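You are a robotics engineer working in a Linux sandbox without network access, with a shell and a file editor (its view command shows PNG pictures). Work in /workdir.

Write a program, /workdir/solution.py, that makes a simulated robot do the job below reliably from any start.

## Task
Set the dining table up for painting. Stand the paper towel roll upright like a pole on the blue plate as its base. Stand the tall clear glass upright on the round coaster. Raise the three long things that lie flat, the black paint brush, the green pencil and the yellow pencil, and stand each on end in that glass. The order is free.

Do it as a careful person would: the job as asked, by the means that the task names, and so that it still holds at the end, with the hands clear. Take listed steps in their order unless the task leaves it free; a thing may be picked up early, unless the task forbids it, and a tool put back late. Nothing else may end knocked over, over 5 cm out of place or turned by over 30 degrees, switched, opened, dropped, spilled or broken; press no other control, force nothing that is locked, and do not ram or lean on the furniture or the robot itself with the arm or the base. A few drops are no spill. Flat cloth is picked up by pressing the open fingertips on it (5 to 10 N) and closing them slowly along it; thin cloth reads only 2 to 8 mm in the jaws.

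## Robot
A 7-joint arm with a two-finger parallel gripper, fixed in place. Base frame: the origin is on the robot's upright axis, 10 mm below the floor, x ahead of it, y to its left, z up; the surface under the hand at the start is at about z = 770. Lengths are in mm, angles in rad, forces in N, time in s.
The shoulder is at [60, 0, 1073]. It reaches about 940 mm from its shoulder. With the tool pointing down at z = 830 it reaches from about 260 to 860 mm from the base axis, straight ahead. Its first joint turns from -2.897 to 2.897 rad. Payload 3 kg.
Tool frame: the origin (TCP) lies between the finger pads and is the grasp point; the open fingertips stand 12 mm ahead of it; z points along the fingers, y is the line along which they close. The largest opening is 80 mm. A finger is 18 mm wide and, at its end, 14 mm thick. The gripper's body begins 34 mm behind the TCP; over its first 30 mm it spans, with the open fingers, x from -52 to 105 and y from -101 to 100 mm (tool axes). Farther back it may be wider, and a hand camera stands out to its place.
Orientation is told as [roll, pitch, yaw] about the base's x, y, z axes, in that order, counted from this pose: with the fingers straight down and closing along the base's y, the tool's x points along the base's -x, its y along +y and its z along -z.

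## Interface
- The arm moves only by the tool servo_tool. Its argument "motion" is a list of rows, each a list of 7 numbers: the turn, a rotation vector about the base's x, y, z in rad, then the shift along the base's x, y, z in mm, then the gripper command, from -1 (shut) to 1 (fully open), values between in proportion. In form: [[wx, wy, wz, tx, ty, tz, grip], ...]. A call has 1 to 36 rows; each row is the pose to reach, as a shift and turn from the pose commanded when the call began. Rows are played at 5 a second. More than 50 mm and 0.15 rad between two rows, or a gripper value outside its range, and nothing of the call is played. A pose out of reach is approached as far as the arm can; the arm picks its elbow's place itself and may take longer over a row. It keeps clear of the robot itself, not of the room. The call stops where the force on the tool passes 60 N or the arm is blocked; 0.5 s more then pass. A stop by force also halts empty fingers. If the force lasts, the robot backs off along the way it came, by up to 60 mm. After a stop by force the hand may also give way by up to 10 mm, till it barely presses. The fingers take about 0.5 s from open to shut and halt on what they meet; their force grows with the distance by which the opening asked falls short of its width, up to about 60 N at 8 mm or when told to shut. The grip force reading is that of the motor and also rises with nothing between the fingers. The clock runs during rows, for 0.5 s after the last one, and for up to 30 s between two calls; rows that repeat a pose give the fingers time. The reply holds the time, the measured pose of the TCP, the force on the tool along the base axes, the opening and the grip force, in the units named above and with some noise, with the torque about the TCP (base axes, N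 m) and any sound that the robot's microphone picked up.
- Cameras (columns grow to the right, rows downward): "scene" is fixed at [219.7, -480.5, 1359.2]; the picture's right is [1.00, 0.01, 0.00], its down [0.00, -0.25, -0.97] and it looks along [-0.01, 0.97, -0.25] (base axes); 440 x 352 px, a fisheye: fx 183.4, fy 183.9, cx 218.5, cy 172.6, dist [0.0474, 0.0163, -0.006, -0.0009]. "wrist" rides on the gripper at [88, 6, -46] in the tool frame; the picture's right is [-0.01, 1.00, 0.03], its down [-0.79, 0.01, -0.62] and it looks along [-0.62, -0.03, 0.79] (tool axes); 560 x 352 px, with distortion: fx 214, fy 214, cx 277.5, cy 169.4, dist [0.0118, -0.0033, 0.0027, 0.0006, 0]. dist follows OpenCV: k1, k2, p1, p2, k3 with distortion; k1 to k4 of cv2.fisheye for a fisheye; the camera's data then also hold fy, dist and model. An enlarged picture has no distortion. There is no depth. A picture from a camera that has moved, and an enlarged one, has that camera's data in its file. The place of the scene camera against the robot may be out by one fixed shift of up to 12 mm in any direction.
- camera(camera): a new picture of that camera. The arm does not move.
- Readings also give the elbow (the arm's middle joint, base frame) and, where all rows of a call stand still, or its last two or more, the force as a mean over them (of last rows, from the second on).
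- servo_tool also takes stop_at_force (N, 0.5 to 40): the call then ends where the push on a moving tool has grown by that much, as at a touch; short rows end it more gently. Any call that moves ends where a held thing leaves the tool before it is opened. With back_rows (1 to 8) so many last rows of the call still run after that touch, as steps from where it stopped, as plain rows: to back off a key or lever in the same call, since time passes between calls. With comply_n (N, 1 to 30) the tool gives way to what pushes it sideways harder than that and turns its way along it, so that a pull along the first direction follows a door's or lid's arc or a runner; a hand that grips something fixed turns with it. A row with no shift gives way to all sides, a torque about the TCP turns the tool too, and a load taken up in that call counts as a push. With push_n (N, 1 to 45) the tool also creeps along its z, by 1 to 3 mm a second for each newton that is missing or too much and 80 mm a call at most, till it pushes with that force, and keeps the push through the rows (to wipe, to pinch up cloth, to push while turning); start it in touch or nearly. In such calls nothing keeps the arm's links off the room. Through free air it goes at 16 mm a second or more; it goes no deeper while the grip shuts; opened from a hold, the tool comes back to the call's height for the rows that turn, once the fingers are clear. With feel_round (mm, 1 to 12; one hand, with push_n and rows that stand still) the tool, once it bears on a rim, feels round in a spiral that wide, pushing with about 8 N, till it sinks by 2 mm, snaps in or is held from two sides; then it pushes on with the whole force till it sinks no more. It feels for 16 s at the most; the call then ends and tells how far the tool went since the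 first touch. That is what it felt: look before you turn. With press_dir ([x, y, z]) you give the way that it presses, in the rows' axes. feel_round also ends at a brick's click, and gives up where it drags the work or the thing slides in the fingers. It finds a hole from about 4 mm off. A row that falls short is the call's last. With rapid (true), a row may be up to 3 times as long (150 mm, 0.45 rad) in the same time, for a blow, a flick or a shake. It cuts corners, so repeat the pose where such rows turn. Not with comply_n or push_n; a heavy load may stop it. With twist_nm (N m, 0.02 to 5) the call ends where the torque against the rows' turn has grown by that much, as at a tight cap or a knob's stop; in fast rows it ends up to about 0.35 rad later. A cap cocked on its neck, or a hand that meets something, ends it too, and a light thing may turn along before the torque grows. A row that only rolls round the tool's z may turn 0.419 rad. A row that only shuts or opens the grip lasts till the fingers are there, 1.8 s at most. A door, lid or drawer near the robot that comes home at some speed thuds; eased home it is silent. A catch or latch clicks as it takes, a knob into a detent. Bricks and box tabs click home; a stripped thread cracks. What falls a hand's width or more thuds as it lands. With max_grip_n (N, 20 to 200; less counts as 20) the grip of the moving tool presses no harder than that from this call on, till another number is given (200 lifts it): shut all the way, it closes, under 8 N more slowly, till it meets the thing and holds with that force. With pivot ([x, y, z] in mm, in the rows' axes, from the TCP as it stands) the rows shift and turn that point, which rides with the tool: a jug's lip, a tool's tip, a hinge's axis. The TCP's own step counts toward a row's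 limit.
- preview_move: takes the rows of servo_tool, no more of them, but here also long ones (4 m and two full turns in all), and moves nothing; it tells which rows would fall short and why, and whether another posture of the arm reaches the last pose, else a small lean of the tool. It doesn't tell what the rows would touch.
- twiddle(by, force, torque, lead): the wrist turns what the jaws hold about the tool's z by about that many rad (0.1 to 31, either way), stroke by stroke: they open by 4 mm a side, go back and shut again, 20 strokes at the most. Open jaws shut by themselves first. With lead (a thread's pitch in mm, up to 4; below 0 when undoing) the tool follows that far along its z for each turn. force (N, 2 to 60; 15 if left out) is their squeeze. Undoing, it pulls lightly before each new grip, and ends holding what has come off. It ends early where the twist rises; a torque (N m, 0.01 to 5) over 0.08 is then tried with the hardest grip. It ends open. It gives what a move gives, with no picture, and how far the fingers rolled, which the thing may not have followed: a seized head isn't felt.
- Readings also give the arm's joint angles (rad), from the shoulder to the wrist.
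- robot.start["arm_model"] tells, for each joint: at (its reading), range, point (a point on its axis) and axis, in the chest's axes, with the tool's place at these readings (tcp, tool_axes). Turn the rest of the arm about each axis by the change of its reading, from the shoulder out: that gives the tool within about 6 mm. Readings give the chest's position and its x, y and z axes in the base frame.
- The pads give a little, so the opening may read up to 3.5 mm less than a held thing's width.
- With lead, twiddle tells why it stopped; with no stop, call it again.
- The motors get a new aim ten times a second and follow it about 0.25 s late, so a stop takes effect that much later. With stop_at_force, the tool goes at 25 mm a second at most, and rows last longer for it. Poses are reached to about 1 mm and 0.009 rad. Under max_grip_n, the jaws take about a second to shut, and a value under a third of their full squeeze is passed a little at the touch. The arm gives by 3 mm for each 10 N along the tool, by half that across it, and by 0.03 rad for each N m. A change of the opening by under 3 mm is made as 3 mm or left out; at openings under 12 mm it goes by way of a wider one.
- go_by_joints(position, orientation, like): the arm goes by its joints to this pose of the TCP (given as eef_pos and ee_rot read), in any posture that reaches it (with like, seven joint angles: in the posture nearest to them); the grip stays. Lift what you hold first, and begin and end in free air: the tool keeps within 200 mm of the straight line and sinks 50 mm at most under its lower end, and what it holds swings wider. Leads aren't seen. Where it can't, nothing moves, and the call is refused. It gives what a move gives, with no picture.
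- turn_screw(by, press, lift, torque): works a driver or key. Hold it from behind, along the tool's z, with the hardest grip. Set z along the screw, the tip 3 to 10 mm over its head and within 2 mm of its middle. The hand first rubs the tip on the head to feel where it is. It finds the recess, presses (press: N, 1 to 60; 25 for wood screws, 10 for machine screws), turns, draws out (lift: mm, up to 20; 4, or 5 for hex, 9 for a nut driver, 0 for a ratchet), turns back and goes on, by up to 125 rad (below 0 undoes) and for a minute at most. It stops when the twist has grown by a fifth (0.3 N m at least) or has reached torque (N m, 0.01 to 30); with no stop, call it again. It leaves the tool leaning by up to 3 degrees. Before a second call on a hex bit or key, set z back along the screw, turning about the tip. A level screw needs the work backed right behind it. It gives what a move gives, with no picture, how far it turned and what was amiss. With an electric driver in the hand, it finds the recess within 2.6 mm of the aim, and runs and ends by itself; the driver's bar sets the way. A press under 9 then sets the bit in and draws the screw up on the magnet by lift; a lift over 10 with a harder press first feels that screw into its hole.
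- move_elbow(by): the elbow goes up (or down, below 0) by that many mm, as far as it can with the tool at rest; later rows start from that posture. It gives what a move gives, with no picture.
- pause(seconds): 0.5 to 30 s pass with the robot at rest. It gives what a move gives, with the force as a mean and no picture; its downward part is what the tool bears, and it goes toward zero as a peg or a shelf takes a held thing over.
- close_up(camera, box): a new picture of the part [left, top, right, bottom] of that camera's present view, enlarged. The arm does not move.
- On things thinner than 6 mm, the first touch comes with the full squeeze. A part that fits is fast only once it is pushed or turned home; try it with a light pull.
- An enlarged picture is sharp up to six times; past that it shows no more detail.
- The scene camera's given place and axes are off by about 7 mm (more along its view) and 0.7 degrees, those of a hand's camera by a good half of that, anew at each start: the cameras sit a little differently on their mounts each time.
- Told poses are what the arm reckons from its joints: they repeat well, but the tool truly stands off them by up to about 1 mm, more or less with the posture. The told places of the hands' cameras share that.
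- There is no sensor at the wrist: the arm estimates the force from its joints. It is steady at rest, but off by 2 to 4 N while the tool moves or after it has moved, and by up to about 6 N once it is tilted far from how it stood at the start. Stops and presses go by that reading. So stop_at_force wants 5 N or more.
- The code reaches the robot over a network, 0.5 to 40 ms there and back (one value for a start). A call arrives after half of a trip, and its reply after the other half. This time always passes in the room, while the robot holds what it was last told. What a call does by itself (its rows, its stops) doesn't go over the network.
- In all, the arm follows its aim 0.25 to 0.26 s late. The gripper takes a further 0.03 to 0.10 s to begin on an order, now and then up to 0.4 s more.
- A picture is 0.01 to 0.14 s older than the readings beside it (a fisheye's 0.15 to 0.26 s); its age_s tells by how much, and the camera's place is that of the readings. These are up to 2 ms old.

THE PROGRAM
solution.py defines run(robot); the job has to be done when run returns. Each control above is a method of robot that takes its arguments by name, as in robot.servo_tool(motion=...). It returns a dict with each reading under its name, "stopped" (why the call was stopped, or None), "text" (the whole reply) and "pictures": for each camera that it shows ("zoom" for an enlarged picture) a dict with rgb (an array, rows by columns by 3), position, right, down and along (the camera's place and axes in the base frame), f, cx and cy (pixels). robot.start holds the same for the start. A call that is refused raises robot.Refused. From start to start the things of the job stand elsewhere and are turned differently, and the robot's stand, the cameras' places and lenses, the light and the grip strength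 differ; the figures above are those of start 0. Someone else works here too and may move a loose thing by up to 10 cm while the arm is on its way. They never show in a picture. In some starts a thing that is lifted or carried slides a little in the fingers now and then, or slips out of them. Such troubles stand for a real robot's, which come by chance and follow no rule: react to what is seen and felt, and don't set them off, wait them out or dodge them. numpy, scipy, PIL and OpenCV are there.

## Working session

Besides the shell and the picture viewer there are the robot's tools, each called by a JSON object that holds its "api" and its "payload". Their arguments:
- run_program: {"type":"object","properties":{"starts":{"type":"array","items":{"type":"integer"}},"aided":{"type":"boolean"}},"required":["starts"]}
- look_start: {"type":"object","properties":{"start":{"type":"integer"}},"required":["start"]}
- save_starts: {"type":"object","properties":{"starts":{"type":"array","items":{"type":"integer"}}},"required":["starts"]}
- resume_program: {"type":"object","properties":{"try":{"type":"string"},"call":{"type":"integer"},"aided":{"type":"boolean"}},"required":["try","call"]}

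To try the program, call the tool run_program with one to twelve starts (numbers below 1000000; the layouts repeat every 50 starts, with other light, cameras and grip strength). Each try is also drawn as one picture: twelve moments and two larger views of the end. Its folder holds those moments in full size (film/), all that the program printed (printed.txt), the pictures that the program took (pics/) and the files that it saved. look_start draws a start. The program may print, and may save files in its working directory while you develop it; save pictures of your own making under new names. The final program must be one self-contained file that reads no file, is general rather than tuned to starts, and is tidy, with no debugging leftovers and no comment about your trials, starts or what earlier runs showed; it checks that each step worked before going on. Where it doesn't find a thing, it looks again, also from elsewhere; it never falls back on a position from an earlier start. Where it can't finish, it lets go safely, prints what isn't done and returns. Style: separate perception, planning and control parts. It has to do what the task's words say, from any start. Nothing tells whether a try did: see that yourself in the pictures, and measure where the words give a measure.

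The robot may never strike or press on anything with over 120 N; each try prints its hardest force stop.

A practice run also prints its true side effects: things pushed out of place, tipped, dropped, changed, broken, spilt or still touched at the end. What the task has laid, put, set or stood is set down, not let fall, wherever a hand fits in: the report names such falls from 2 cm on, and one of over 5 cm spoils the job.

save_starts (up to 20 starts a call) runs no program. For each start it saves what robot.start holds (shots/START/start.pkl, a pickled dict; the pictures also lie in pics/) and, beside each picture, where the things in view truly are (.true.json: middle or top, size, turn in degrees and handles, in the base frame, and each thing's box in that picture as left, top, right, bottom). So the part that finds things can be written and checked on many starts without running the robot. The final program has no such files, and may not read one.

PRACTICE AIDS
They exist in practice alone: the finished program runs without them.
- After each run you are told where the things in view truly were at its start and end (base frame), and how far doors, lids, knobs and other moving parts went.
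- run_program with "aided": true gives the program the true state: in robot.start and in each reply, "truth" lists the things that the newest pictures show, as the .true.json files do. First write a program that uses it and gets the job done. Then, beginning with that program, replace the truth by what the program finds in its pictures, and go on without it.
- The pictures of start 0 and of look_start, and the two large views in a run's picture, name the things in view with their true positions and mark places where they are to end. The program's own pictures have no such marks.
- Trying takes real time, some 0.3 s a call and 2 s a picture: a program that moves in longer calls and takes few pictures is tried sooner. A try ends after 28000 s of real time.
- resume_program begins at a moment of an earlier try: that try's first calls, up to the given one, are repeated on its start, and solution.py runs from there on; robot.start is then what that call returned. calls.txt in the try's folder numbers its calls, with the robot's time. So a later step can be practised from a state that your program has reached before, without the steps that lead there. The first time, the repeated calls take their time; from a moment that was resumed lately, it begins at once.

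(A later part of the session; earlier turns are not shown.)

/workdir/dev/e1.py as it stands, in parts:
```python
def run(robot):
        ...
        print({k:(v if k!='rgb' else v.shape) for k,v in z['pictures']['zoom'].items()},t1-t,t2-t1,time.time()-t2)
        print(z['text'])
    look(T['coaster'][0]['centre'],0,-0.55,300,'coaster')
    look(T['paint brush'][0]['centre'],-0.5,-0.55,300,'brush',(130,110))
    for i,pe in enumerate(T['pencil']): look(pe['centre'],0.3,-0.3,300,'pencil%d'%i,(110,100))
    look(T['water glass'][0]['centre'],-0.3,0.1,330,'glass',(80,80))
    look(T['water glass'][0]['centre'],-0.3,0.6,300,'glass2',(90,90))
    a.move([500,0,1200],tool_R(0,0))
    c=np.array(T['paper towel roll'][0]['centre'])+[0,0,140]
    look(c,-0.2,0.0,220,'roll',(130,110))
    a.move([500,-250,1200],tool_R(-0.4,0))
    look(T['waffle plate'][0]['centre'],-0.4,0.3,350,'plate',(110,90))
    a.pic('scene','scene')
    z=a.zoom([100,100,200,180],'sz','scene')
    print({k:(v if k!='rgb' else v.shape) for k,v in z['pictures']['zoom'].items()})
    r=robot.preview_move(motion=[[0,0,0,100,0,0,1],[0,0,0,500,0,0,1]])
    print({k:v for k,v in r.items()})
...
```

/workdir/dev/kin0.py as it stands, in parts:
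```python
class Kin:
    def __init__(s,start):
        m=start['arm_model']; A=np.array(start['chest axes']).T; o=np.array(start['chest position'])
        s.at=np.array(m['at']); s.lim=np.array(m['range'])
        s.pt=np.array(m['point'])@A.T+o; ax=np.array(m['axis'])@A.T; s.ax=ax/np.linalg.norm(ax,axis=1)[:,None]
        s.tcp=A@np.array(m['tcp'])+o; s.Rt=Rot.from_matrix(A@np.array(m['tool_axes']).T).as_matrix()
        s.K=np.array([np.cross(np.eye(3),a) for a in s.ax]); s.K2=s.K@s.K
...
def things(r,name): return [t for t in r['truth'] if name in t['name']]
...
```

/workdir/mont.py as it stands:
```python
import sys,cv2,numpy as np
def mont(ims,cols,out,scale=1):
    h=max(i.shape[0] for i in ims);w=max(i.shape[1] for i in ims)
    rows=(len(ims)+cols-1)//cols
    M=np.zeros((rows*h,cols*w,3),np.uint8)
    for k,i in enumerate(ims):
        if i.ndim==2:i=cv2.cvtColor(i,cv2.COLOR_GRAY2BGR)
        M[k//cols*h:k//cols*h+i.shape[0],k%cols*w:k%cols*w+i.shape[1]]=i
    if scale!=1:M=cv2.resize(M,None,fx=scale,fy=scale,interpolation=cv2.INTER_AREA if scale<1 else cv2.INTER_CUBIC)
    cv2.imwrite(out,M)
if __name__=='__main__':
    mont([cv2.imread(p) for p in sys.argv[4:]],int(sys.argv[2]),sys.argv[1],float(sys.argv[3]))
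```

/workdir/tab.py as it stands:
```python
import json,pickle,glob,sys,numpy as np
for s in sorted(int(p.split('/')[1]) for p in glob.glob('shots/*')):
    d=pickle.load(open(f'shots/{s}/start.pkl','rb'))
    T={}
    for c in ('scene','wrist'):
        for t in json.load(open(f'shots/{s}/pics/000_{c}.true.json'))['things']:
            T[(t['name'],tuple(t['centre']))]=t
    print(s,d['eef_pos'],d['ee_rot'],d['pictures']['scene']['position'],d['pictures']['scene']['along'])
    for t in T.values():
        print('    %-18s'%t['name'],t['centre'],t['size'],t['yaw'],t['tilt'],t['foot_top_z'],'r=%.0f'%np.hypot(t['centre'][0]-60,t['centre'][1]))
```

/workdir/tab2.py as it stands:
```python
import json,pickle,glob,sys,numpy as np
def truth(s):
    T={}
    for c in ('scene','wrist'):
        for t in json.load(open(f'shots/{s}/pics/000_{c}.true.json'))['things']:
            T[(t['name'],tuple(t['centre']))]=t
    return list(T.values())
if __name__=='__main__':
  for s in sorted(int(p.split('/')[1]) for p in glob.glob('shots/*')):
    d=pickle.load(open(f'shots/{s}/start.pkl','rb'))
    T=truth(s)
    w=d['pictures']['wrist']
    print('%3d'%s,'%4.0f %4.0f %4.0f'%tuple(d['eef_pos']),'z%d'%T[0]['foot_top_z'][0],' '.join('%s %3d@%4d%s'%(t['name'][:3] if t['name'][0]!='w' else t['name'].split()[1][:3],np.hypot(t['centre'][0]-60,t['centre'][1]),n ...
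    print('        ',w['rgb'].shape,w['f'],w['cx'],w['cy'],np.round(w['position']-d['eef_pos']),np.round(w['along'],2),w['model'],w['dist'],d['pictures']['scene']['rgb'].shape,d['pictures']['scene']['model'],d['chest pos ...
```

```bash
cd /workdir; df -h . | tail -1; mkdir -p src; cat > src/1_head.py <<'E'
"""Set the dining table up for painting.

The towel roll goes onto the plate, the glass onto the coaster, and the two pencils and the
brush are stood in the glass.  Lengths are in mm, angles in rad, forces in N.

Parts: the things and geometry, perception, planning, control, the job.
"""
import heapq
import itertools
from dataclasses import dataclass, field, replace
from typing import NamedTuple

import cv2
import numpy as np
from scipy import ndimage, optimize
from scipy.spatial.transform import Rotation

# ======================================================================================
# The things and geometry
# ======================================================================================

ROLL, PLATE, GLASS, COASTER = "towel roll", "plate", "glass", "coaster"
BRUSH, GREEN, YELLOW = "brush", "green pencil", "yellow pencil"
PENCILS = (GREEN, YELLOW)
STICKS = (GREEN, YELLOW, BRUSH)
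BASE_OF = {ROLL: PLATE, GLASS: COASTER}

RADIUS = {ROLL: 75.0, PLATE: 100.0, GLASS: 35.0, COASTER: 48.0}
HEIGHT = {ROLL: 279.0, PLATE: 25.0, GLASS: 140.0, COASTER: 7.0,
          BRUSH: 17.0, GREEN: 7.6, YELLOW: 7.6}
LENGTH = {BRUSH: 220.0, GREEN: 172.0, YELLOW: 172.0}
SEAT = {PLATE: 14.0, COASTER: 7.0}      # height at which a base carries its load
CORE_RADIUS = 19.0                      # of the roll's card tube
GLASS_FLOOR = 9.0                       # thickness of the glass's bottom
# The brush's half width along its length, from the bristles' end to the handle's end.
BRUSH_OUTLINE = np.array([[-110, 25], [-20, 25.5], [-5, 23], [10, 15], [25, 8.5], [35, 7.5],
                          [55, 10], [80, 13], [97, 12], [106, 8], [110, 2]], float)

UP = np.array([0.0, 0.0, 1.0])
SHOULDER = np.array([60.0, 0.0, 1073.0])


def turn(vector):
    """Rotation matrix of a rotation vector."""
    return Rotation.from_rotvec(vector).as_matrix()


def turn_between(start, end):
    """Rotation vector, in base axes, that takes the axes `start` to `end`."""
    return Rotation.from_matrix(end @ np.swapaxes(start, -1, -2)).as_rotvec()


def level(heading):
    """Horizontal unit vector."""
    return np.array([np.cos(heading), np.sin(heading), 0.0])


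def at_height(xy, z):
    return np.array([xy[0], xy[1], z], float)


def bearing(xy):
    """Direction in which the shoulder sees a place."""
    return float(np.arctan2(xy[1] - SHOULDER[1], xy[0] - SHOULDER[0]))


def wrapped(angle):
    return (angle + np.pi) % (2 * np.pi) - np.pi


def distance(a, b):
    """Horizontal distance."""
    return float(np.hypot(a[0] - b[0], a[1] - b[1]))


def hand_axes(heading, tilt, bank=0.0):
    """Tool axes with the fingers down and the camera on the side of `heading`; then the
    fingers lean towards `heading` by `tilt` and to its left by `bank`."""
    return (turn([0, 0, heading]) @ turn([bank, 0, 0]) @ turn([0, -tilt, 0])
            @ np.diag([1.0, -1.0, -1.0]))


class Pose(NamedTuple):
    """A place and axes (the columns of R) in the base frame."""
    p: np.ndarray
    R: np.ndarray

    def shifted(self, by):
        return Pose(self.p + by, self.R)

    def raised(self, by):
        return self.shifted(by * UP)

    def to_base(self, points):
        return np.asarray(points) @ self.R.T + self.p

    def to_own(self, points):
        return (np.asarray(points) - self.p) @ self.R


def steps_along(poses, stride, swing):
    """Poses along the straight legs from poses[0] on, at most `stride` and `swing` apart."""
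    steps = []
    for a, b in zip(poses, poses[1:]):
        shift, twist = b.p - a.p, turn_between(a.R, b.R)
        count = int(np.ceil(max(np.linalg.norm(shift) / stride,
                                np.linalg.norm(twist) / swing, 1e-6)))
        steps += [Pose(a.p + shift * k / count, turn(twist * k / count) @ a.R)
                  for k in range(1, count + 1)]
    return steps


@dataclass
class Thing:
    """Where a thing is: its middle, its foot's height over the table and, for a lying one,
    its direction (for the brush, towards the handle's end)."""
    xy: np.ndarray
    heading: float = 0.0
    foot: float = 0.0


@dataclass
class World:
    """What is known of the table and the things on it."""
    table: float
    things: dict = field(default_factory=dict)
    standing: dict = field(default_factory=dict)   # ends of the sticks, from the glass's foot
    outline: np.ndarray = None                     # of the part of the table top that was seen

    def foot_of(self, name):
        thing = self.things[name]
        return at_height(thing.xy, self.table + thing.foot)

    def top_of(self, name):
        return self.foot_of(name) + HEIGHT[name] * UP

    def on_base(self, name):
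        """The roll or the glass as it will stand on its base."""
        base = BASE_OF[name]
        return Thing(self.things[base].xy, foot=SEAT[base])

    def with_placed(self, name):
        return replace(self, things={**self.things, name: self.on_base(name)})

    def inside_table(self, xy):
        """How far a place lies inside the table's edge."""
        return cv2.pointPolygonTest(self.outline, (float(xy[0]), float(xy[1])), True)


class Trouble(Exception):
    """A step did not go as planned."""


E
cat > src/3_planning.py <<'E'
# ======================================================================================
# Planning
# ======================================================================================

HEADROOM = 770.0        # the arm stays this near the table top, under the lamp
HEADINGS = np.arange(24) * np.pi / 12
NO_LOAD = np.zeros((0, 4))
OPENING = {ROLL: 76.0, GLASS: 80.0, BRUSH: 72.0, GREEN: 26.0, YELLOW: 26.0}
HOLD_FROM_MIDDLE = {BRUSH: 52.0, GREEN: 68.0, YELLOW: 68.0}


class Kinematics:
    """Forward and inverse kinematics of the arm, for many postures at once."""

    def __init__(self, start):
        model = start["arm_model"]
        chest, origin = np.array(start["chest axes"]).T, np.array(start["chest position"])
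        self.zero = np.array(model["at"])
        self.low, self.high = np.array(model["range"]).T
        self.low[1] = max(self.low[1], -1.0)     # the elbow stays off the mast behind it
        self.low[3] = max(self.low[3], 0.55)     # and is never quite stretched
        self.points = np.array(model["point"]) @ chest.T + origin
        axes = np.array(model["axis"]) @ chest.T
        self.axes = axes / np.linalg.norm(axes, axis=1, keepdims=True)
        self.tcp = chest @ np.array(model["tcp"]) + origin
        self.tool = Rotation.from_matrix(chest @ np.array(model["tool_axes"]).T).as_matrix()
        self.skew = np.array([np.cross(np.eye(3), axis) for axis in self.axes])

    def forward(self, joints):
        """TCPs, tool axes, and a point on and the direction of each joint's axis."""
        angles = (np.atleast_2d(joints) - self.zero)[:, :, None, None]
        R, t = np.tile(np.eye(3), (len(angles), 1, 1)), np.zeros((len(angles), 3))
        points, axes = [], []
        for i, K in enumerate(self.skew):
            points.append(R @ self.points[i] + t)
            axes.append(R @ self.axes[i])
            R = R @ (np.eye(3) + np.sin(angles[:, i]) * K + (1 - np.cos(angles[:, i])) * (K @ K))
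            t = points[-1] - R @ self.points[i]
        return R @ self.tcp + t, R @ self.tool, np.stack(points, 1), np.stack(axes, 1)

    def pose(self, joints):
        p, R, _, _ = self.forward(joints)
        return Pose(p[0], R[0])

    def inverse(self, p, R, joints, rounds, relax=0):
        """Postures for the poses, from the seeds `joints`, and whether they reach them.
        In the first `relax` rounds the spare freedom moves towards an easy posture."""
        q = np.array(np.atleast_2d(joints), float)
        for done in range(rounds + 1):
            tcp, tool, points, axes = self.forward(q)
            error = np.concatenate([(p - tcp) / 500, turn_between(tool, R)], 1)
            if done == rounds:
                break
            Jt = np.concatenate([np.cross(axes, tcp[:, None] - points) / 500, axes], 2)
            J = Jt.transpose(0, 2, 1)
            pull = np.zeros_like(q)
            if done < relax:
                pull = np.clip(0.03 / (q - self.low) ** 2 - 0.03 / (self.high - q) ** 2, -.3, .3)
                pull[:, 2] -= 0.3 * q[:, 2]
            wanted = error[..., None] - J @ pull[..., None]
            step = pull + (Jt @ np.linalg.solve(J @ Jt + 5e-4 * np.eye(6), wanted))[..., 0]
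            step *= 0.4 / np.maximum(np.abs(step).max(1, keepdims=True), 0.4)
            q = np.clip(q + step, self.low + 0.07, self.high - 0.07)
        return q, np.linalg.norm(error, axis=1) < 2e-3

    def strain(self, q):
        """How awkward postures are."""
        margin = np.minimum(q - self.low, self.high - q)
        return ((0.12 / np.maximum(margin, 0.02)).sum(-1)
                + 0.3 * np.abs(q[..., 2]) + 0.1 * np.abs(q[..., 4]))


def hand_balls(opening):
    """Balls (x, y, z, radius in the tool frame) that fill out the hand and the wrist."""
    balls = [(0, y, -53, 20) for y in np.linspace(-84, 84, 7)]
    balls += [(0, y, -80, 29) for y in np.linspace(-76, 76, 5)]
    for side in (-1, 1):
        balls += [(0, side * (opening / 2 + 7), 3, 10), (0, side * (opening / 2 + 17), -22, 12),
                  (-8, side * 90, -44, 12), (8, side * 90, -44, 12),
                  (-41, side * 12, -57, 15), (-41, side * 12, -74, 15), (0, side * 65, -118, 28)]
    balls += [(93, 0, -61, 25), (55, 0, -82, 13)]
    balls += [(0, 0, -130, 48), (0, 0, -180, 50), (0, 0, -228, 50)]
    return np.array(balls, float)


def balls_along(a, b, radius):
    """Balls that fill out a rod."""
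    count = int(np.linalg.norm(b - a) / max(radius, 12.0)) + 2
    return np.column_stack([np.linspace(a, b, count), np.full(count, radius)])


class Obstacles:
    """The room round the arm: the table top, the headroom and upright columns for the things."""

    def __init__(self, world, without=()):
        self.table = world.table
        columns = [(SHOULDER[0], SHOULDER[1], 110.0, SHOULDER[2] + 60)]
        for name, thing in world.things.items():
            if name in without:
                continue
            top = world.top_of(name)
            if name == BRUSH:
                columns += [(*(top + s * level(thing.heading))[:2],
                             np.interp(s, *BRUSH_OUTLINE.T) + 2, top[2])
                            for s in np.linspace(-100, 100, 13)]
            elif name in PENCILS:
                columns += [(*(top + s * level(thing.heading))[:2], 5.0, top[2])
                            for s in np.linspace(-82, 82, 15)]
            else:
                columns.append((*top[:2], RADIUS[name] + (6 if name == ROLL else 1), top[2]))
        if GLASS not in without and GLASS in world.things:
            for name, ends in world.standing.items():
                top = world.foot_of(GLASS) + ends[1]
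                columns.append((*top[:2], 35.0 if name == BRUSH else 15.0, top[2]))
        self.columns = np.array(columns)

    def gap_to_things(self, centres, radii, columns=None):
        """Least gap of each set of balls (sets x balls x 3)."""
        x, y, radius, top = (self.columns if columns is None else columns).T
        across = np.hypot(centres[..., 0, None] - x, centres[..., 1, None] - y) - radius
        above = centres[..., 2, None] - top
        gaps = (np.hypot(np.maximum(across, 0), np.maximum(above, 0))
                + np.minimum(np.maximum(across, above), 0))
        return (gaps.min(-1) - radii).min(-1)

    def gap_to_room(self, centres, radii):
        z = centres[..., 2] - self.table
        return (np.minimum(z, HEADROOM + 30 - z) - radii).min(-1)

    def hand_gap(self, p, R, balls, near_table=False):
        centres = balls[:, :3] @ np.swapaxes(R, -1, -2) + p[:, None]
        gap = self.gap_to_things(centres, balls[:, 3])
        return gap if near_table else np.minimum(gap, self.gap_to_room(centres, balls[:, 3]))

    def arm_gap(self, points, axes):
        elbow, wrist, along, across = points[:, 3], points[:, 5], axes[:, 4], axes[:, 5]
        centres = np.stack([elbow, wrist - 290 * along, wrist - 200 * along,
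                            wrist - 110 * along + 55 * across, wrist + 70 * across, wrist], 1)
        radii = np.array([105.0, 80.0, 75.0, 60.0, 62.0, 62.0])
        gap = self.gap_to_room(centres, radii)
        if len(self.columns) > 1:
            gap = np.minimum(gap, self.gap_to_things(centres, radii, self.columns[1:]))
        return gap

    def column_gap(self, xy, radius, foot_z):
        """Least sideways gap of a carried upright column to what it does not pass over."""
        x, y, other, _ = self.columns[self.columns[:, 3] > foot_z - 6].T
        return (np.hypot(xy[..., 0, None] - x, xy[..., 1, None] - y) - other - radius).min()

    def hidden(self, eye, targets):
        """Whether a thing stands between the eye and any of the targets."""
        rays = targets[:, None] + np.linspace(0.1, 1, 16)[:, None] * (eye - targets)[:, None]
        return bool(self.gap_to_things(rays, 0.0).min() < 0)


@dataclass
class Move:
    """Straight legs through `poses`; `joints` is the posture at the first of them."""
    poses: list
    cost: float = 0.0
    heading: float = 0.0
    tilt: float = 0.0
    side: int = 0
    joints: np.ndarray = None


def crowding(gap, roomy=35.0):
    """Cost of passing something by the gap."""
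    return np.where(gap < 3.0, np.inf, 4.0 * np.clip(1 - gap / roomy, 0, 1) ** 2)


def stacked(poses):
    return np.array([pose.p for pose in poses]), np.array([pose.R for pose in poses])


def fingertip_drop(R, opening):
    """How far the lowest corner of the fingers lies under the TCP."""
    corners = np.array([(x, y * (opening / 2 + 14), 12.0) for x in (-9, 9) for y in (-1, 1)])
    return float(-(corners @ R.T)[:, 2].min())


def column_grasp(name, top, heading, tilt, side):
    """The hand on the roll's wall, one finger in its core, or across the glass's rim."""
    R = hand_axes(heading, tilt)
    if name == ROLL:
        depth = np.interp(abs(tilt), [0, 0.35, 0.6], [16, 12, 7])
        return Pose(top - side * 48.5 * R[:, 1] - depth * UP, R)
    depth = np.interp(abs(tilt), [0, 0.35, 0.6, 0.8], [20, 17, 11, 7])
    return Pose(top - depth * UP, R)


class Planner:
    """Chooses grasps, viewpoints and ways that the arm reaches without touching anything."""

    def __init__(self, kinematics, camera_mount):
        self.kin = kinematics
        self.mount = camera_mount

    # ---- judging moves -------------------------------------------------------------------

    def ranked(self, moves, obstacles, balls, near=(), near_table=False):
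        """The moves that can be made, with their postures, the cheapest first."""
        if not moves:
            return []
        stages = [stacked([move.poses[k] for move in moves]) for k in range(len(moves[0].poses))]
        gap = np.min([obstacles.hand_gap(p, R, balls, near_table) for p, R in stages], 0)
        cost = np.array([move.cost for move in moves]) + crowding(gap)
        p, R = stages[-1]
        in_reach = np.linalg.norm(p - 210 * R[:, :, 2] - SHOULDER, axis=1) < 810
        seeds = np.array([(0, 0.3, 0, 1.8, q5, 0.9, q7)
                          for q5 in (-1.3, 0, 1.3) for q7 in (-2.6, 0.8)])
        owner = np.repeat(np.flatnonzero(in_reach & np.isfinite(cost)), len(seeds))
        if not len(owner):
            return []
        q = np.tile(seeds, (len(owner) // len(seeds), 1))
        q[:, 0] = [bearing(place) for place in p[owner]]
        worst = np.zeros(len(q))
        for k, (p, R) in enumerate(reversed(stages)):
            q, reached = self.kin.inverse(p[owner], R[owner], q, *((8, 0) if k else (36, 26)))
            _, _, points, axes = self.kin.forward(q)
            here = self.kin.strain(q) + crowding(obstacles.arm_gap(points, axes))
            worst = np.maximum(worst, np.where(reached, here, np.inf))
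        total = cost[owner] + worst
        for posture in near:
            total += 0.12 * np.abs(q - posture).max(1)
        best = {}
        for i in np.argsort(total):
            if np.isfinite(total[i]) and owner[i] not in best:
                best[owner[i]] = replace(moves[owner[i]], cost=float(total[i]), joints=q[i])
        return list(best.values())

    def tracked(self, joints, poses, obstacles):
        """Posture after straight legs through the poses, or None if the arm can't follow."""
        q = np.atleast_2d(joints)
        for pose in steps_along(poses, 40.0, 0.2):
            q, reached = self.kin.inverse(pose.p, pose.R, q, 6)
            _, _, points, axes = self.kin.forward(q)
            if not reached[0] or obstacles.arm_gap(points, axes)[0] < 0:
                return None
        return q[0]

    # ---- ways through free air -----------------------------------------------------------

    def _gaps(self, postures, obstacles, balls):
        p, R, points, axes = self.kin.forward(postures)
        return np.minimum(obstacles.hand_gap(p, R, balls), obstacles.arm_gap(points, axes))

    def _detours(self, joints):
        """Postures above and nearer the robot than the given one."""
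        pose = self.kin.pose(joints)
        inwards = -level(bearing(pose.p))
        places = np.array([pose.p + up * UP + back * inwards
                           for up, back in ((90, 0), (180, 40), (60, 120), (280, 120))])
        q, _ = self.kin.inverse(places, pose.R, np.tile(joints, (len(places), 1)), 10)
        folded = np.array([bearing(pose.p), -0.3, 0, 2.15, 0, 1.2, joints[6]])
        return [*q, folded, np.concatenate([folded[:4], joints[4:]])]

    def way(self, start, goal, obstacles, balls):
        """Postures that lead from start to goal, joined by straight lines in joint space."""
        nodes = [start, goal, *self._detours(start), *self._detours(goal)]
        at_node = self._gaps(np.array(nodes), obstacles, balls)
        for margin in (50.0, 25.0, 10.0):
            needed = np.full(len(nodes), margin)
            needed[:2] = np.minimum(margin, at_node[:2] - 3)
            queue, settled = [(0.0, [0])], set()
            while queue:
                length, path = heapq.heappop(queue)
                here = path[-1]
                if here in settled:
                    continue
                if len(path) > 1:
                    before = path[-2]
                    count = int(np.abs(nodes[here] - nodes[before]).max() / 0.03) + 3
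                    gaps = self._gaps(np.linspace(nodes[before], nodes[here], count),
                                      obstacles, balls)
                    if (gaps < np.interp(np.linspace(0, 1, count), [0, 0.4, 0.6, 1],
                                         [needed[before], margin, margin, needed[here]])).any():
                        continue
                if here == 1:
                    return [q for a, b in zip(path, path[1:])
                            for q in self._short_hops(nodes[a], nodes[b])]
                settled.add(here)
                for other in set(range(len(nodes))) - settled:
                    hop = 0.7 + np.linalg.norm(nodes[other] - nodes[here])
                    heapq.heappush(queue, (length + hop, path + [other]))
        return None

    def _short_hops(self, a, b):
        """Cuts a joint move into hops in which the TCP keeps near the straight line."""
        p = self.kin.forward(np.linspace(a, b, 15))[0]
        bulge = np.linalg.norm(p - np.linspace(p[0], p[-1], 15), axis=1).max()
        if bulge < 160 and p[:, 2].min() > min(p[0, 2], p[-1, 2]) - 35:
            return [b]
        return self._short_hops(a, (a + b) / 2) + self._short_hops((a + b) / 2, b)

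    # ---- viewpoints ----------------------------------------------------------------------

    def view_pose(self, target, heading, tilt, reach, aside=0.0):
        """The pose from which the camera sees the target `reach` away, `aside` off its axis."""
        ray = self.mount.R @ np.array([np.sin(aside), -0.1, np.cos(aside)])
        R = hand_axes(heading, tilt)
        return Pose(target - R @ (self.mount.p + reach * ray / np.linalg.norm(ray)), R)

    def overview(self, world, direction, joints):
        """High views from near the robot outwards."""
        place = at_height(SHOULDER + 400 * level(direction), world.table + 450)
        moves = [Move([Pose(place, hand_axes(direction + np.pi, 0.2))])]
        return self.ranked(moves, Obstacles(world), hand_balls(80), [joints])

    def viewpoints(self, world, name, target, size, reach, near, load=NO_LOAD, unlike=()):
        """Clear views of a round patch from as steeply above as may be, from other sides
        than the camera places `unlike`."""
        obstacles = Obstacles(world)
        screens = Obstacles(world, without=set(world.things) - {ROLL, GLASS} | {name})
        patch = np.array([target + size * level(a) for a in HEADINGS[::3]] + [target])
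        moves = []
        for heading, tilt, aside, farther in itertools.product(
                HEADINGS[::2], (-0.15, 0.15, 0.45, 0.7), (-0.5, 0.5) if len(load) else (0.0,),
                (1.0, 1.35)):
            pose = self.view_pose(target, heading, tilt, reach * farther, aside)
            eye = pose.to_base(self.mount.p)
            slant = np.arctan2(distance(eye, target), eye[2] - target[2])
            cost = 2.0 * slant ** 2 + 2.0 * (farther - 1) + 4.0 * screens.hidden(eye, patch)
            cost += sum(6.0 * max(0.0, 1 - distance(eye, old) / (0.5 * reach)) for old in unlike)
            moves.append(Move([pose], cost))
        balls = np.vstack([hand_balls(80), load]) + [0, 0, 0, 30]
        return self.ranked(moves, obstacles, balls, near)

    # ---- the roll and the glass ----------------------------------------------------------

    def column_moves(self, world, name, thing, holds, hover, near=()):
        """Ways down onto the roll or glass standing as `thing`, for holds (tilt, side)."""
        top = at_height(thing.xy, world.table + thing.foot + HEIGHT[name])
        easiest = 0.15 if name == ROLL else 0.3
        moves = []
        for heading, (tilt, side) in itertools.product(HEADINGS, holds):
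            grasp = column_grasp(name, top, heading, tilt, side)
            moves.append(Move([grasp.raised(hover), grasp], 4.0 * (tilt - easiest) ** 2,
                              heading, tilt, side))
        return self.ranked(moves, Obstacles(world, without=[name]),
                           hand_balls(OPENING[name]), near)

    def column_pick(self, world, name, goal, joints):
        """A grasp of the roll or glass from which it can be carried to `goal`, or None."""
        tilts = (0.0, 0.15, 0.3, 0.42, 0.52, 0.6) if name == ROLL else (0.1, 0.3, 0.45, 0.6, 0.8)
        holds = list(itertools.product(tilts, (-1, 1) if name == ROLL else (0,)))
        picks = self.column_moves(world, name, world.things[name], holds, 65.0, [joints])
        places = self.column_moves(world, name, goal, holds, 50.0)
        pairs = sorted(((pick.cost + place.cost + 0.4 * abs(pick.joints[6] - place.joints[6]), i)
                        for i, pick in enumerate(picks) for place in places
                        if (pick.tilt, pick.side) == (place.tilt, place.side)))
        for i in list(dict.fromkeys(i for _, i in pairs))[:8]:
            pick = picks[i]
            held = self.tracked(pick.joints, pick.poses, Obstacles(world, without=[name]))
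            if held is None:
                continue
            carry = self.column_carry(world, name, goal, pick, pick.poses[-1], held)
            if carry:
                return replace(pick, cost=pick.cost + carry.cost)
        return None

    def column_carry(self, world, name, goal, hold, start, joints):
        """A low way for the held roll or glass to just above `goal`, or None."""
        obstacles = Obstacles(world, without=[name])
        balls = hand_balls(OPENING[name])
        axis = np.array([0.0, hold.side * 48.5, 0.0])
        origin = start.to_base(axis)[:2]
        middle, span = (origin + goal.xy) / 2, distance(origin, goal.xy)
        vias = [middle] + [middle + radius * level(angle)[:2]
                           for radius in (60, 130, 210, 300) for angle in HEADINGS[::2]]
        lifts = (33.0, 165.0) if name == ROLL else (16.0, 25.0, 34.0)
        options = []
        for place in self.column_moves(world, name, goal, [(hold.tilt, hold.side)], 50.0)[:12]:
            end = place.poses[-1]
            swing = turn_between(start.R, end.R)
            halfway = turn(swing / 2) @ start.R
            for lift, via in itertools.product(lifts, vias):
                z = end.p[2] - goal.foot + lift
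                poses = [start, Pose(at_height(start.p, z), start.R),
                         Pose(at_height(via, z) - halfway @ axis, halfway),
                         Pose(at_height(end.p, z), end.R)]
                detour = distance(origin, via) + distance(via, goal.xy) - span
                cost = place.cost + 0.4 * np.linalg.norm(swing) + detour / 150 + lift / 30
                options.append((cost, lift, replace(place, poses=poses)))
        best = None
        for cost, lift, move in sorted(options, key=lambda option: option[0]):
            if best and cost >= best.cost:
                break
            p, R = stacked(steps_along(move.poses[1:], 15.0, 0.1))
            column = (p + R @ axis)[:, :2]
            room = obstacles.column_gap(column, RADIUS[name] + 3, world.table + lift)
            cost += float(crowding(obstacles.hand_gap(p, R, balls).min()) + crowding(room + 3))
            if (cost < (best.cost if best else np.inf)
                    and self.tracked(joints, move.poses, obstacles) is not None):
                best = replace(move, cost=cost)
        return best

    # ---- the long things -----------------------------------------------------------------

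    def stick_picks(self, world, name, joints):
        """Grasps near one end of a lying stick, the fingers leaning towards its other end."""
        thing = world.things[name]
        ends = (0.0,) if name == BRUSH else (0.0, np.pi)
        banks = (0.0,) if name == BRUSH else (0.0, -0.08, 0.08)
        moves = []
        for flip, tilt, bank in itertools.product(ends, (0.1, 0.3, 0.5, 0.7), banks):
            heading = thing.heading + flip
            R = hand_axes(heading, tilt, bank)
            spot = world.foot_of(name) - HOLD_FROM_MIDDLE[name] * level(heading)
            rise = fingertip_drop(R, OPENING[name])
            lean = np.tan(bank) * (rise - HEIGHT[name] / 2) * level(heading + np.pi / 2)
            grasp = Pose(spot + rise * UP - lean, R)
            moves.append(Move([grasp.raised(70), grasp.raised(35), grasp],
                              2.0 * (tilt - 0.5) ** 2 + 30 * abs(bank), heading, tilt))
        return self.ranked(moves, Obstacles(world, without=[name]), hand_balls(OPENING[name]),
                           [joints], near_table=True)

    def insertions(self, world, name, tilt, headings=HEADINGS):
        """Ways to lower a stick, grasped with `tilt`, down the middle of the glass."""
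        below = LENGTH[name] / 2 + HOLD_FROM_MIDDLE[name]
        moves = []
        for heading in headings:
            R = hand_axes(heading, tilt - np.pi / 2)
            end = Pose(world.foot_of(GLASS) + (GLASS_FLOOR + below) * UP + 10 * level(heading), R)
            far, away = -30 * level(heading), -75 * R[:, 2]
            moves.append(Move([end.raised(190), end.raised(160).shifted(far), end.raised(80),
                               end.shifted(away), end.shifted(far)], 0.0, heading, tilt))
        return self.ranked(moves, Obstacles(world, without=[GLASS]), hand_balls(OPENING[name]))


E
cat > dev/off.py <<'E'
import sys,time,pickle; sys.path.insert(0,'/workdir')
from tab2 import truth
import glob
for f in sorted(glob.glob('/workdir/src/*.py')): exec(compile(open(f).read(),f,'exec'))
NAMES={'paper towel roll':ROLL,'waffle plate':PLATE,'water glass':GLASS,'coaster':COASTER,'paint brush':BRUSH}
def world_of(T):
    w=World(min(t['foot_top_z'][0] for t in T)); pen=[GREEN,YELLOW]
    for t in T:
        n=NAMES.get(t['name']) or pen.pop(0)
        w.things[n]=Thing(np.array(t['centre'][:2]),np.radians(t['yaw'])+(np.pi if n==BRUSH else 0))
    return w
def setup(s):
    st=pickle.load(open(f'/workdir/shots/{s}/start.pkl','rb'))
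    kin=Kinematics(st); q=np.array(st['joint angles']); tool=kin.pose(q); c=st['pictures']['wrist']
    mount=Pose(tool.to_own(c['position']),tool.R.T@np.column_stack([c['right'],c['down'],c['along']]))
    return st,Planner(kin,mount),world_of(truth(s)),q
E
cat > dev/t_plan.py <<'E'
exec(open('/workdir/dev/off.py').read())
for s in map(int,sys.argv[1:]):
    st,P,w,q=setup(s); t=time.time()
    f=lambda m:'  ---   ' if not m else '%4.1f/%.1f'%(m.cost,m.tilt)
    g=lambda l:f(l[0] if l else None)
    wr=w.with_placed(ROLL); wg=w.with_placed(GLASS); wb=wr.with_placed(GLASS)
    print('%2d'%s,'R',f(P.column_pick(w,ROLL,w.on_base(ROLL),q)),f(P.column_pick(wg,ROLL,w.on_base(ROLL),q)),'G',f(P.column_pick(wr,GLASS,w.on_base(GLASS),q)),f(P.column_pick(w,GLASS,w.on_base(GLASS),q)),
      'S',*[g(P.stick_picks(wb,n,q)) for n in STICKS],g(P.stick_picks(wg,BRUSH,q)),'I',*[g(P.insertions(wb,GREEN,t)) for t in (.1,.5)],'%.0fs'%(time.time()-t),flush=True)
E
export OMP_NUM_THREADS=1 OPENBLAS_NUM_THREADS=1; python3 dev/t_plan.py $(seq 0 24) > v/p1.txt 2>&1 & python3 dev/t_plan.py $(seq 25 49) > v/p2.txt 2>&1; wait; cat v/p1.txt v/p2.txt
```

```text
/dev/vda        252G  1.5G   80G   2% /
 0 R  4.8/0.5  4.8/0.5 G  2.9/0.3  2.9/0.3 S  0.8/0.5  0.6/0.5  0.7/0.5  0.7/0.5 I  1.7/0.1  0.6/0.5 2s
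 1 R  2.4/0.1  2.4/0.1 G  1.8/0.3  6.9/0.8 S  1.3/0.5  0.6/0.5  1.3/0.3  1.3/0.3 I  0.7/0.1  0.6/0.5 2s
 2 R  2.9/0.3  2.9/0.3 G  3.4/0.5  3.6/0.5 S  1.0/0.5  0.6/0.5  0.6/0.5  0.6/0.5 I  0.7/0.1  0.6/0.5 2s
 3 R  2.7/0.1  2.7/0.1 G  1.8/0.3  1.8/0.3 S  0.8/0.5  0.6/0.5  1.6/0.1  1.6/0.1 I  0.7/0.1  0.6/0.5 2s
 4 R  2.9/0.3  3.0/0.3 G  1.7/0.3  1.8/0.3 S  0.7/0.5  0.7/0.5  0.9/0.5  0.9/0.5 I  1.0/0.1  1.0/0.5 2s
 5 R  4.4/0.5  4.4/0.5 G  2.0/0.3  2.0/0.3 S  3.6/0.5  0.7/0.5  0.6/0.5  0.6/0.5 I  0.7/0.1  0.6/0.5 2s
 6 R  4.0/0.5  4.0/0.5 G  1.8/0.3  1.8/0.3 S  0.8/0.5  0.7/0.5  0.9/0.5  0.9/0.5 I  1.0/0.1  0.8/0.5 2s
 7 R  2.6/0.1  2.6/0.1 G  1.8/0.3  1.8/0.3 S  0.9/0.3  0.8/0.5  1.1/0.5  1.1/0.5 I  0.7/0.1  0.6/0.5 2s
 8 R  3.0/0.3  3.0/0.3 G  3.9/0.5  3.9/0.5 S  0.7/0.5  0.6/0.5  1.2/0.1  1.2/0.1 I  0.7/0.1  0.6/0.5 3s
 9 R  2.5/0.1  2.5/0.1 G  1.7/0.3  1.8/0.3 S  1.0/0.3  0.7/0.5  1.5/0.3  1.5/0.3 I  0.7/0.1  0.7/0.5 2s
10 R  2.7/0.1  2.7/0.1 G  2.8/0.3  2.8/0.3 S  0.9/0.5  0.8/0.5  1.8/0.7  1.8/0.7 I  1.4/0.1  1.2/0.5 2s
11 R  2.3/0.1  2.3/0.1 G  2.4/0.3  2.4/0.3 S  0.8/0.3  1.6/0.1  0.7/0.5  0.7/0.5 I  0.7/0.1  0.6/0.5 2s
12 R  4.1/0.5  4.1/0.5 G  1.8/0.3  1.8/0.3 S  1.0/0.3  0.7/0.5  0.7/0.5  0.7/0.5 I  1.0/0.1  0.9/0.5 2s
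13 R  3.8/0.4  3.8/0.4 G  2.6/0.5  2.6/0.5 S  0.8/0.5  0.7/0.3  1.1/0.5  1.1/0.5 I  0.8/0.1  0.7/0.5 2s
14 R  2.4/0.1  2.4/0.1 G  2.8/0.5   ---    S  1.2/0.5  0.7/0.5  1.2/0.5  1.2/0.5 I  0.7/0.1  0.6/0.5 2s
15 R  3.5/0.4  3.5/0.4 G  2.1/0.3  3.0/0.3 S  0.9/0.5  0.7/0.3  0.9/0.5  0.9/0.5 I  0.8/0.1  0.8/0.5 2s
16 R  2.4/0.1  2.4/0.1 G  2.5/0.3  2.6/0.5 S  1.1/0.5  0.6/0.5  0.6/0.5  0.6/0.5 I  0.8/0.1  0.7/0.5 2s
17 R  2.7/0.1  2.7/0.1 G  2.0/0.3  2.0/0.3 S  1.0/0.5  0.8/0.3  0.8/0.5  0.8/0.5 I  0.7/0.1  0.7/0.5 2s
18 R  2.5/0.1  2.5/0.1 G  1.8/0.3  2.0/0.3 S  0.9/0.5  0.7/0.5  0.9/0.5  0.9/0.5 I  1.1/0.1  1.0/0.5 2s
19 R  2.9/0.3  2.9/0.3 G  1.9/0.3  2.0/0.3 S  1.0/0.3  0.8/0.3  1.0/0.5  1.0/0.5 I  0.7/0.1  0.6/0.5 2s
20 R  3.7/0.4  3.7/0.4 G  2.3/0.3  2.3/0.3 S  0.8/0.5  0.9/0.5  1.1/0.3  0.9/0.5 I  3.1/0.1  1.3/0.5 2s
21 R  2.8/0.3  2.8/0.3 G  1.7/0.3  1.7/0.3 S  0.6/0.5  1.0/0.5  1.3/0.5  1.3/0.5 I  0.8/0.1  0.7/0.5 2s
22 R  3.8/0.4  3.9/0.4 G  1.8/0.3  1.9/0.3 S  3.6/0.5  0.7/0.5  0.8/0.5  0.8/0.5 I  1.1/0.1  0.9/0.5 2s
23 R  2.9/0.3  2.9/0.3 G  2.2/0.3  2.4/0.3 S  0.9/0.5  0.6/0.5  1.1/0.7  1.1/0.7 I  0.7/0.1  0.6/0.5 2s
24 R  3.6/0.4  3.6/0.4 G  3.0/0.5  3.0/0.5 S  0.8/0.5  0.9/0.7  0.9/0.5  0.9/0.5 I  0.7/0.1  0.6/0.5 2s
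25 R  2.2/0.1  2.2/0.1 G  2.7/0.3  4.8/0.6 S  0.8/0.5  0.6/0.5  0.9/0.7  0.9/0.7 I  0.8/0.1  0.7/0.5 2s
26 R  2.3/0.1  2.3/0.1 G  3.1/0.5  3.1/0.5 S  0.9/0.5  0.7/0.5   ---      ---    I  0.7/0.1  0.6/0.5 2s
27 R  3.1/0.3  3.1/0.3 G  2.9/0.5  3.1/0.5 S  0.9/0.5  0.8/0.3  2.5/0.1  2.0/0.3 I   ---     1.2/0.5 2s
28 R  2.7/0.1  2.7/0.1 G  1.6/0.3  1.6/0.3 S  1.2/0.5  0.6/0.5  1.0/0.5  1.0/0.5 I  0.8/0.1  0.7/0.5 2s
29 R  4.2/0.5  4.2/0.5 G  1.6/0.3  1.6/0.3 S  1.0/0.3  0.6/0.5  1.3/0.7  1.3/0.7 I  0.8/0.1  0.7/0.5 2s
30 R  3.6/0.3  3.6/0.3 G  2.2/0.3  2.2/0.3 S  0.7/0.5  0.7/0.5  0.9/0.5  0.9/0.5 I  1.2/0.1  0.7/0.5 2s
31 R  3.0/0.3  3.0/0.3 G  1.8/0.3  2.3/0.5 S  0.9/0.5  0.7/0.5  0.8/0.5  0.8/0.5 I  0.9/0.1  0.7/0.5 2s
32 R  3.1/0.3  3.1/0.3 G  2.7/0.3  2.7/0.3 S  0.9/0.5  0.9/0.5  1.1/0.5  1.1/0.5 I  1.1/0.1  0.7/0.5 2s
33 R  2.6/0.1  2.6/0.1 G  1.8/0.3  2.4/0.3 S  1.1/0.1  0.9/0.3  1.5/0.1  1.5/0.1 I  1.0/0.1  0.9/0.5 2s
34 R  2.9/0.3  2.9/0.3 G  3.1/0.5  2.9/0.5 S  0.8/0.5  1.1/0.7  1.0/0.5  1.0/0.5 I  0.7/0.1  0.6/0.5 2s
35 R  2.7/0.3  2.7/0.3 G  1.7/0.3  2.2/0.3 S  0.8/0.5  0.8/0.3  0.8/0.5  0.8/0.5 I  0.8/0.1  0.7/0.5 2s
36 R  3.5/0.4  3.5/0.4 G  2.4/0.3  2.4/0.3 S   ---     0.7/0.5  0.9/0.1  0.7/0.3 I  0.8/0.1  0.7/0.5 2s
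37 R  3.4/0.4  3.4/0.4 G  1.7/0.3  1.7/0.3 S  0.9/0.5  0.8/0.5  1.6/0.5  1.6/0.5 I  0.8/0.1  0.8/0.5 2s
38 R  2.4/0.1  2.4/0.1 G  1.8/0.3  1.8/0.3 S  0.7/0.5  1.4/0.5  0.9/0.7  0.9/0.7 I  2.6/0.1  1.3/0.5 2s
39 R  2.7/0.1  2.7/0.1 G  2.5/0.3  2.6/0.3 S  0.7/0.5  0.7/0.3  1.5/0.3  1.5/0.3 I  0.8/0.1  0.8/0.5 2s
40 R  2.5/0.1  2.5/0.1 G  3.4/0.5  5.1/0.6 S  0.8/0.3  0.6/0.5  0.9/0.5  0.9/0.5 I  0.7/0.1  0.6/0.5 3s
41 R  2.5/0.1  2.5/0.1 G  2.0/0.3  2.1/0.3 S  1.0/0.5  0.9/0.3  0.8/0.5  0.8/0.5 I  0.8/0.1  0.6/0.5 2s
42 R  2.8/0.3  2.8/0.3 G  2.1/0.3  2.1/0.3 S  0.9/0.5  0.7/0.5  1.3/0.3  1.3/0.3 I  0.7/0.1  0.7/0.5 2s
43 R  2.6/0.1  2.6/0.1 G  1.9/0.3  1.9/0.3 S  0.9/0.5  0.7/0.5  1.3/0.3  1.3/0.3 I  0.9/0.1  0.7/0.5 2s
44 R  3.6/0.3  4.4/0.3 G  1.8/0.3  2.1/0.3 S  0.8/0.5  0.7/0.5  1.5/0.3  1.5/0.3 I  0.7/0.1  0.7/0.5 3s
45 R  2.2/0.1  2.2/0.1 G  2.4/0.3  2.6/0.3 S  0.8/0.5  0.6/0.5  1.1/0.7  1.1/0.7 I  0.7/0.1  0.7/0.5 2s
46 R  2.7/0.3  2.7/0.3 G  2.4/0.3  2.6/0.5 S  1.1/0.5  1.0/0.5  1.0/0.5  1.0/0.5 I  0.7/0.1  0.6/0.5 2s
47 R  2.8/0.1  3.0/0.1 G  1.8/0.3  2.1/0.3 S  0.9/0.5  0.7/0.5  1.0/0.1  1.0/0.1 I  1.5/0.1  0.7/0.5 3s
48 R  2.8/0.3  2.8/0.3 G  2.7/0.3  2.9/0.3 S  0.8/0.5  0.7/0.3  0.7/0.5  0.7/0.5 I  0.7/0.1  0.6/0.5 2s
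49 R  3.0/0.3  3.0/0.3 G  1.8/0.3  1.8/0.3 S  1.3/0.3  3.3/0.1  1.1/0.5  1.1/0.5 I  0.7/0.1  0.6/0.5 2s
```

```bash
cd /workdir; cat > dev/lay.py <<'E'
exec(open('/workdir/dev/off.py').read())
from mont import mont
ims=[]
for s in map(int,sys.argv[1:]):
    w=world_of(truth(s)); im=np.full((420,560,3),255,np.uint8); k=0.4
    px=lambda x,y:(int(280-y*k),int(410-x*k))
    for x,y,r,t in Obstacles(w).columns: cv2.circle(im,px(x,y),int(r*k),(0,0,0) if t<w.table+100 else (0,0,255),1)
    cv2.circle(im,px(60,0),int(800*k),(0,200,0),1); cv2.putText(im,str(s),(5,20),0,.7,0)
    ims.append(im)
mont(ims,3,'v/a.png')
E
python3 dev/lay.py 26 36 49 22 5 27; python3 tab.py | grep -A7 -E "^(26|36) "
```

```text
26 [481.3, -140.9, 1207.3] [0.0, 0.0, 0.0] [ 409.8 -482.4 1363.7] [0.4872 0.8725 0.0364]
    paper towel roll   [785.0, 184.0, 908.0] [162.0, 162.0, 279.0] -66.0 0 [768.0, 1047.0] r=748
    waffle plate       [668.0, -161.0, 781.0] [200.0, 200.0, 25.0] 6.0 0 [768.0, 794.0] r=629
    water glass        [724.0, 550.0, 839.0] [72.0, 68.0, 140.0] 8.0 0 [768.0, 909.0] r=862
    coaster            [418.0, 223.0, 772.0] [96.0, 96.0, 7.0] 55.0 0 [768.0, 775.0] r=422
    paint brush        [422.0, 65.0, 777.0] [220.0, 51.0, 17.0] 144.0 0 [768.0, 785.0] r=368
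    pencil             [619.0, 466.0, 772.0] [172.0, 8.0, 8.0] -80.0 0 [768.0, 776.0] r=728
    pencil             [465.0, 426.0, 772.0] [172.0, 8.0, 8.0] 104.0 0 [768.0, 776.0] r=588
--
36 [420.0, 246.5, 1112.4] [0.0, 0.0, 0.0] [  48.9 -639.5 1489.1] [-0.0551  0.5244 -0.8497]
    paper towel roll   [918.0, 54.0, 891.0] [162.0, 162.0, 279.0] -106.0 0 [752.0, 1031.0] r=860
    waffle plate       [798.0, -293.0, 764.0] [200.0, 200.0, 25.0] -10.0 0 [752.0, 777.0] r=794
    water glass        [781.0, 344.0, 822.0] [72.0, 68.0, 140.0] 124.0 0 [752.0, 892.0] r=799
    coaster            [684.0, 4.0, 755.0] [96.0, 96.0, 7.0] 59.0 0 [752.0, 759.0] r=624
    paint brush        [581.0, -174.0, 760.0] [220.0, 51.0, 17.0] -27.0 0 [752.0, 768.0] r=549
    pencil             [724.0, 501.0, 756.0] [172.0, 8.0, 8.0] 135.0 0 [752.0, 759.0] r=832
    pencil             [548.0, 280.0, 756.0] [172.0, 8.0, 8.0] 139.0 0 [752.0, 759.0] r=563
```

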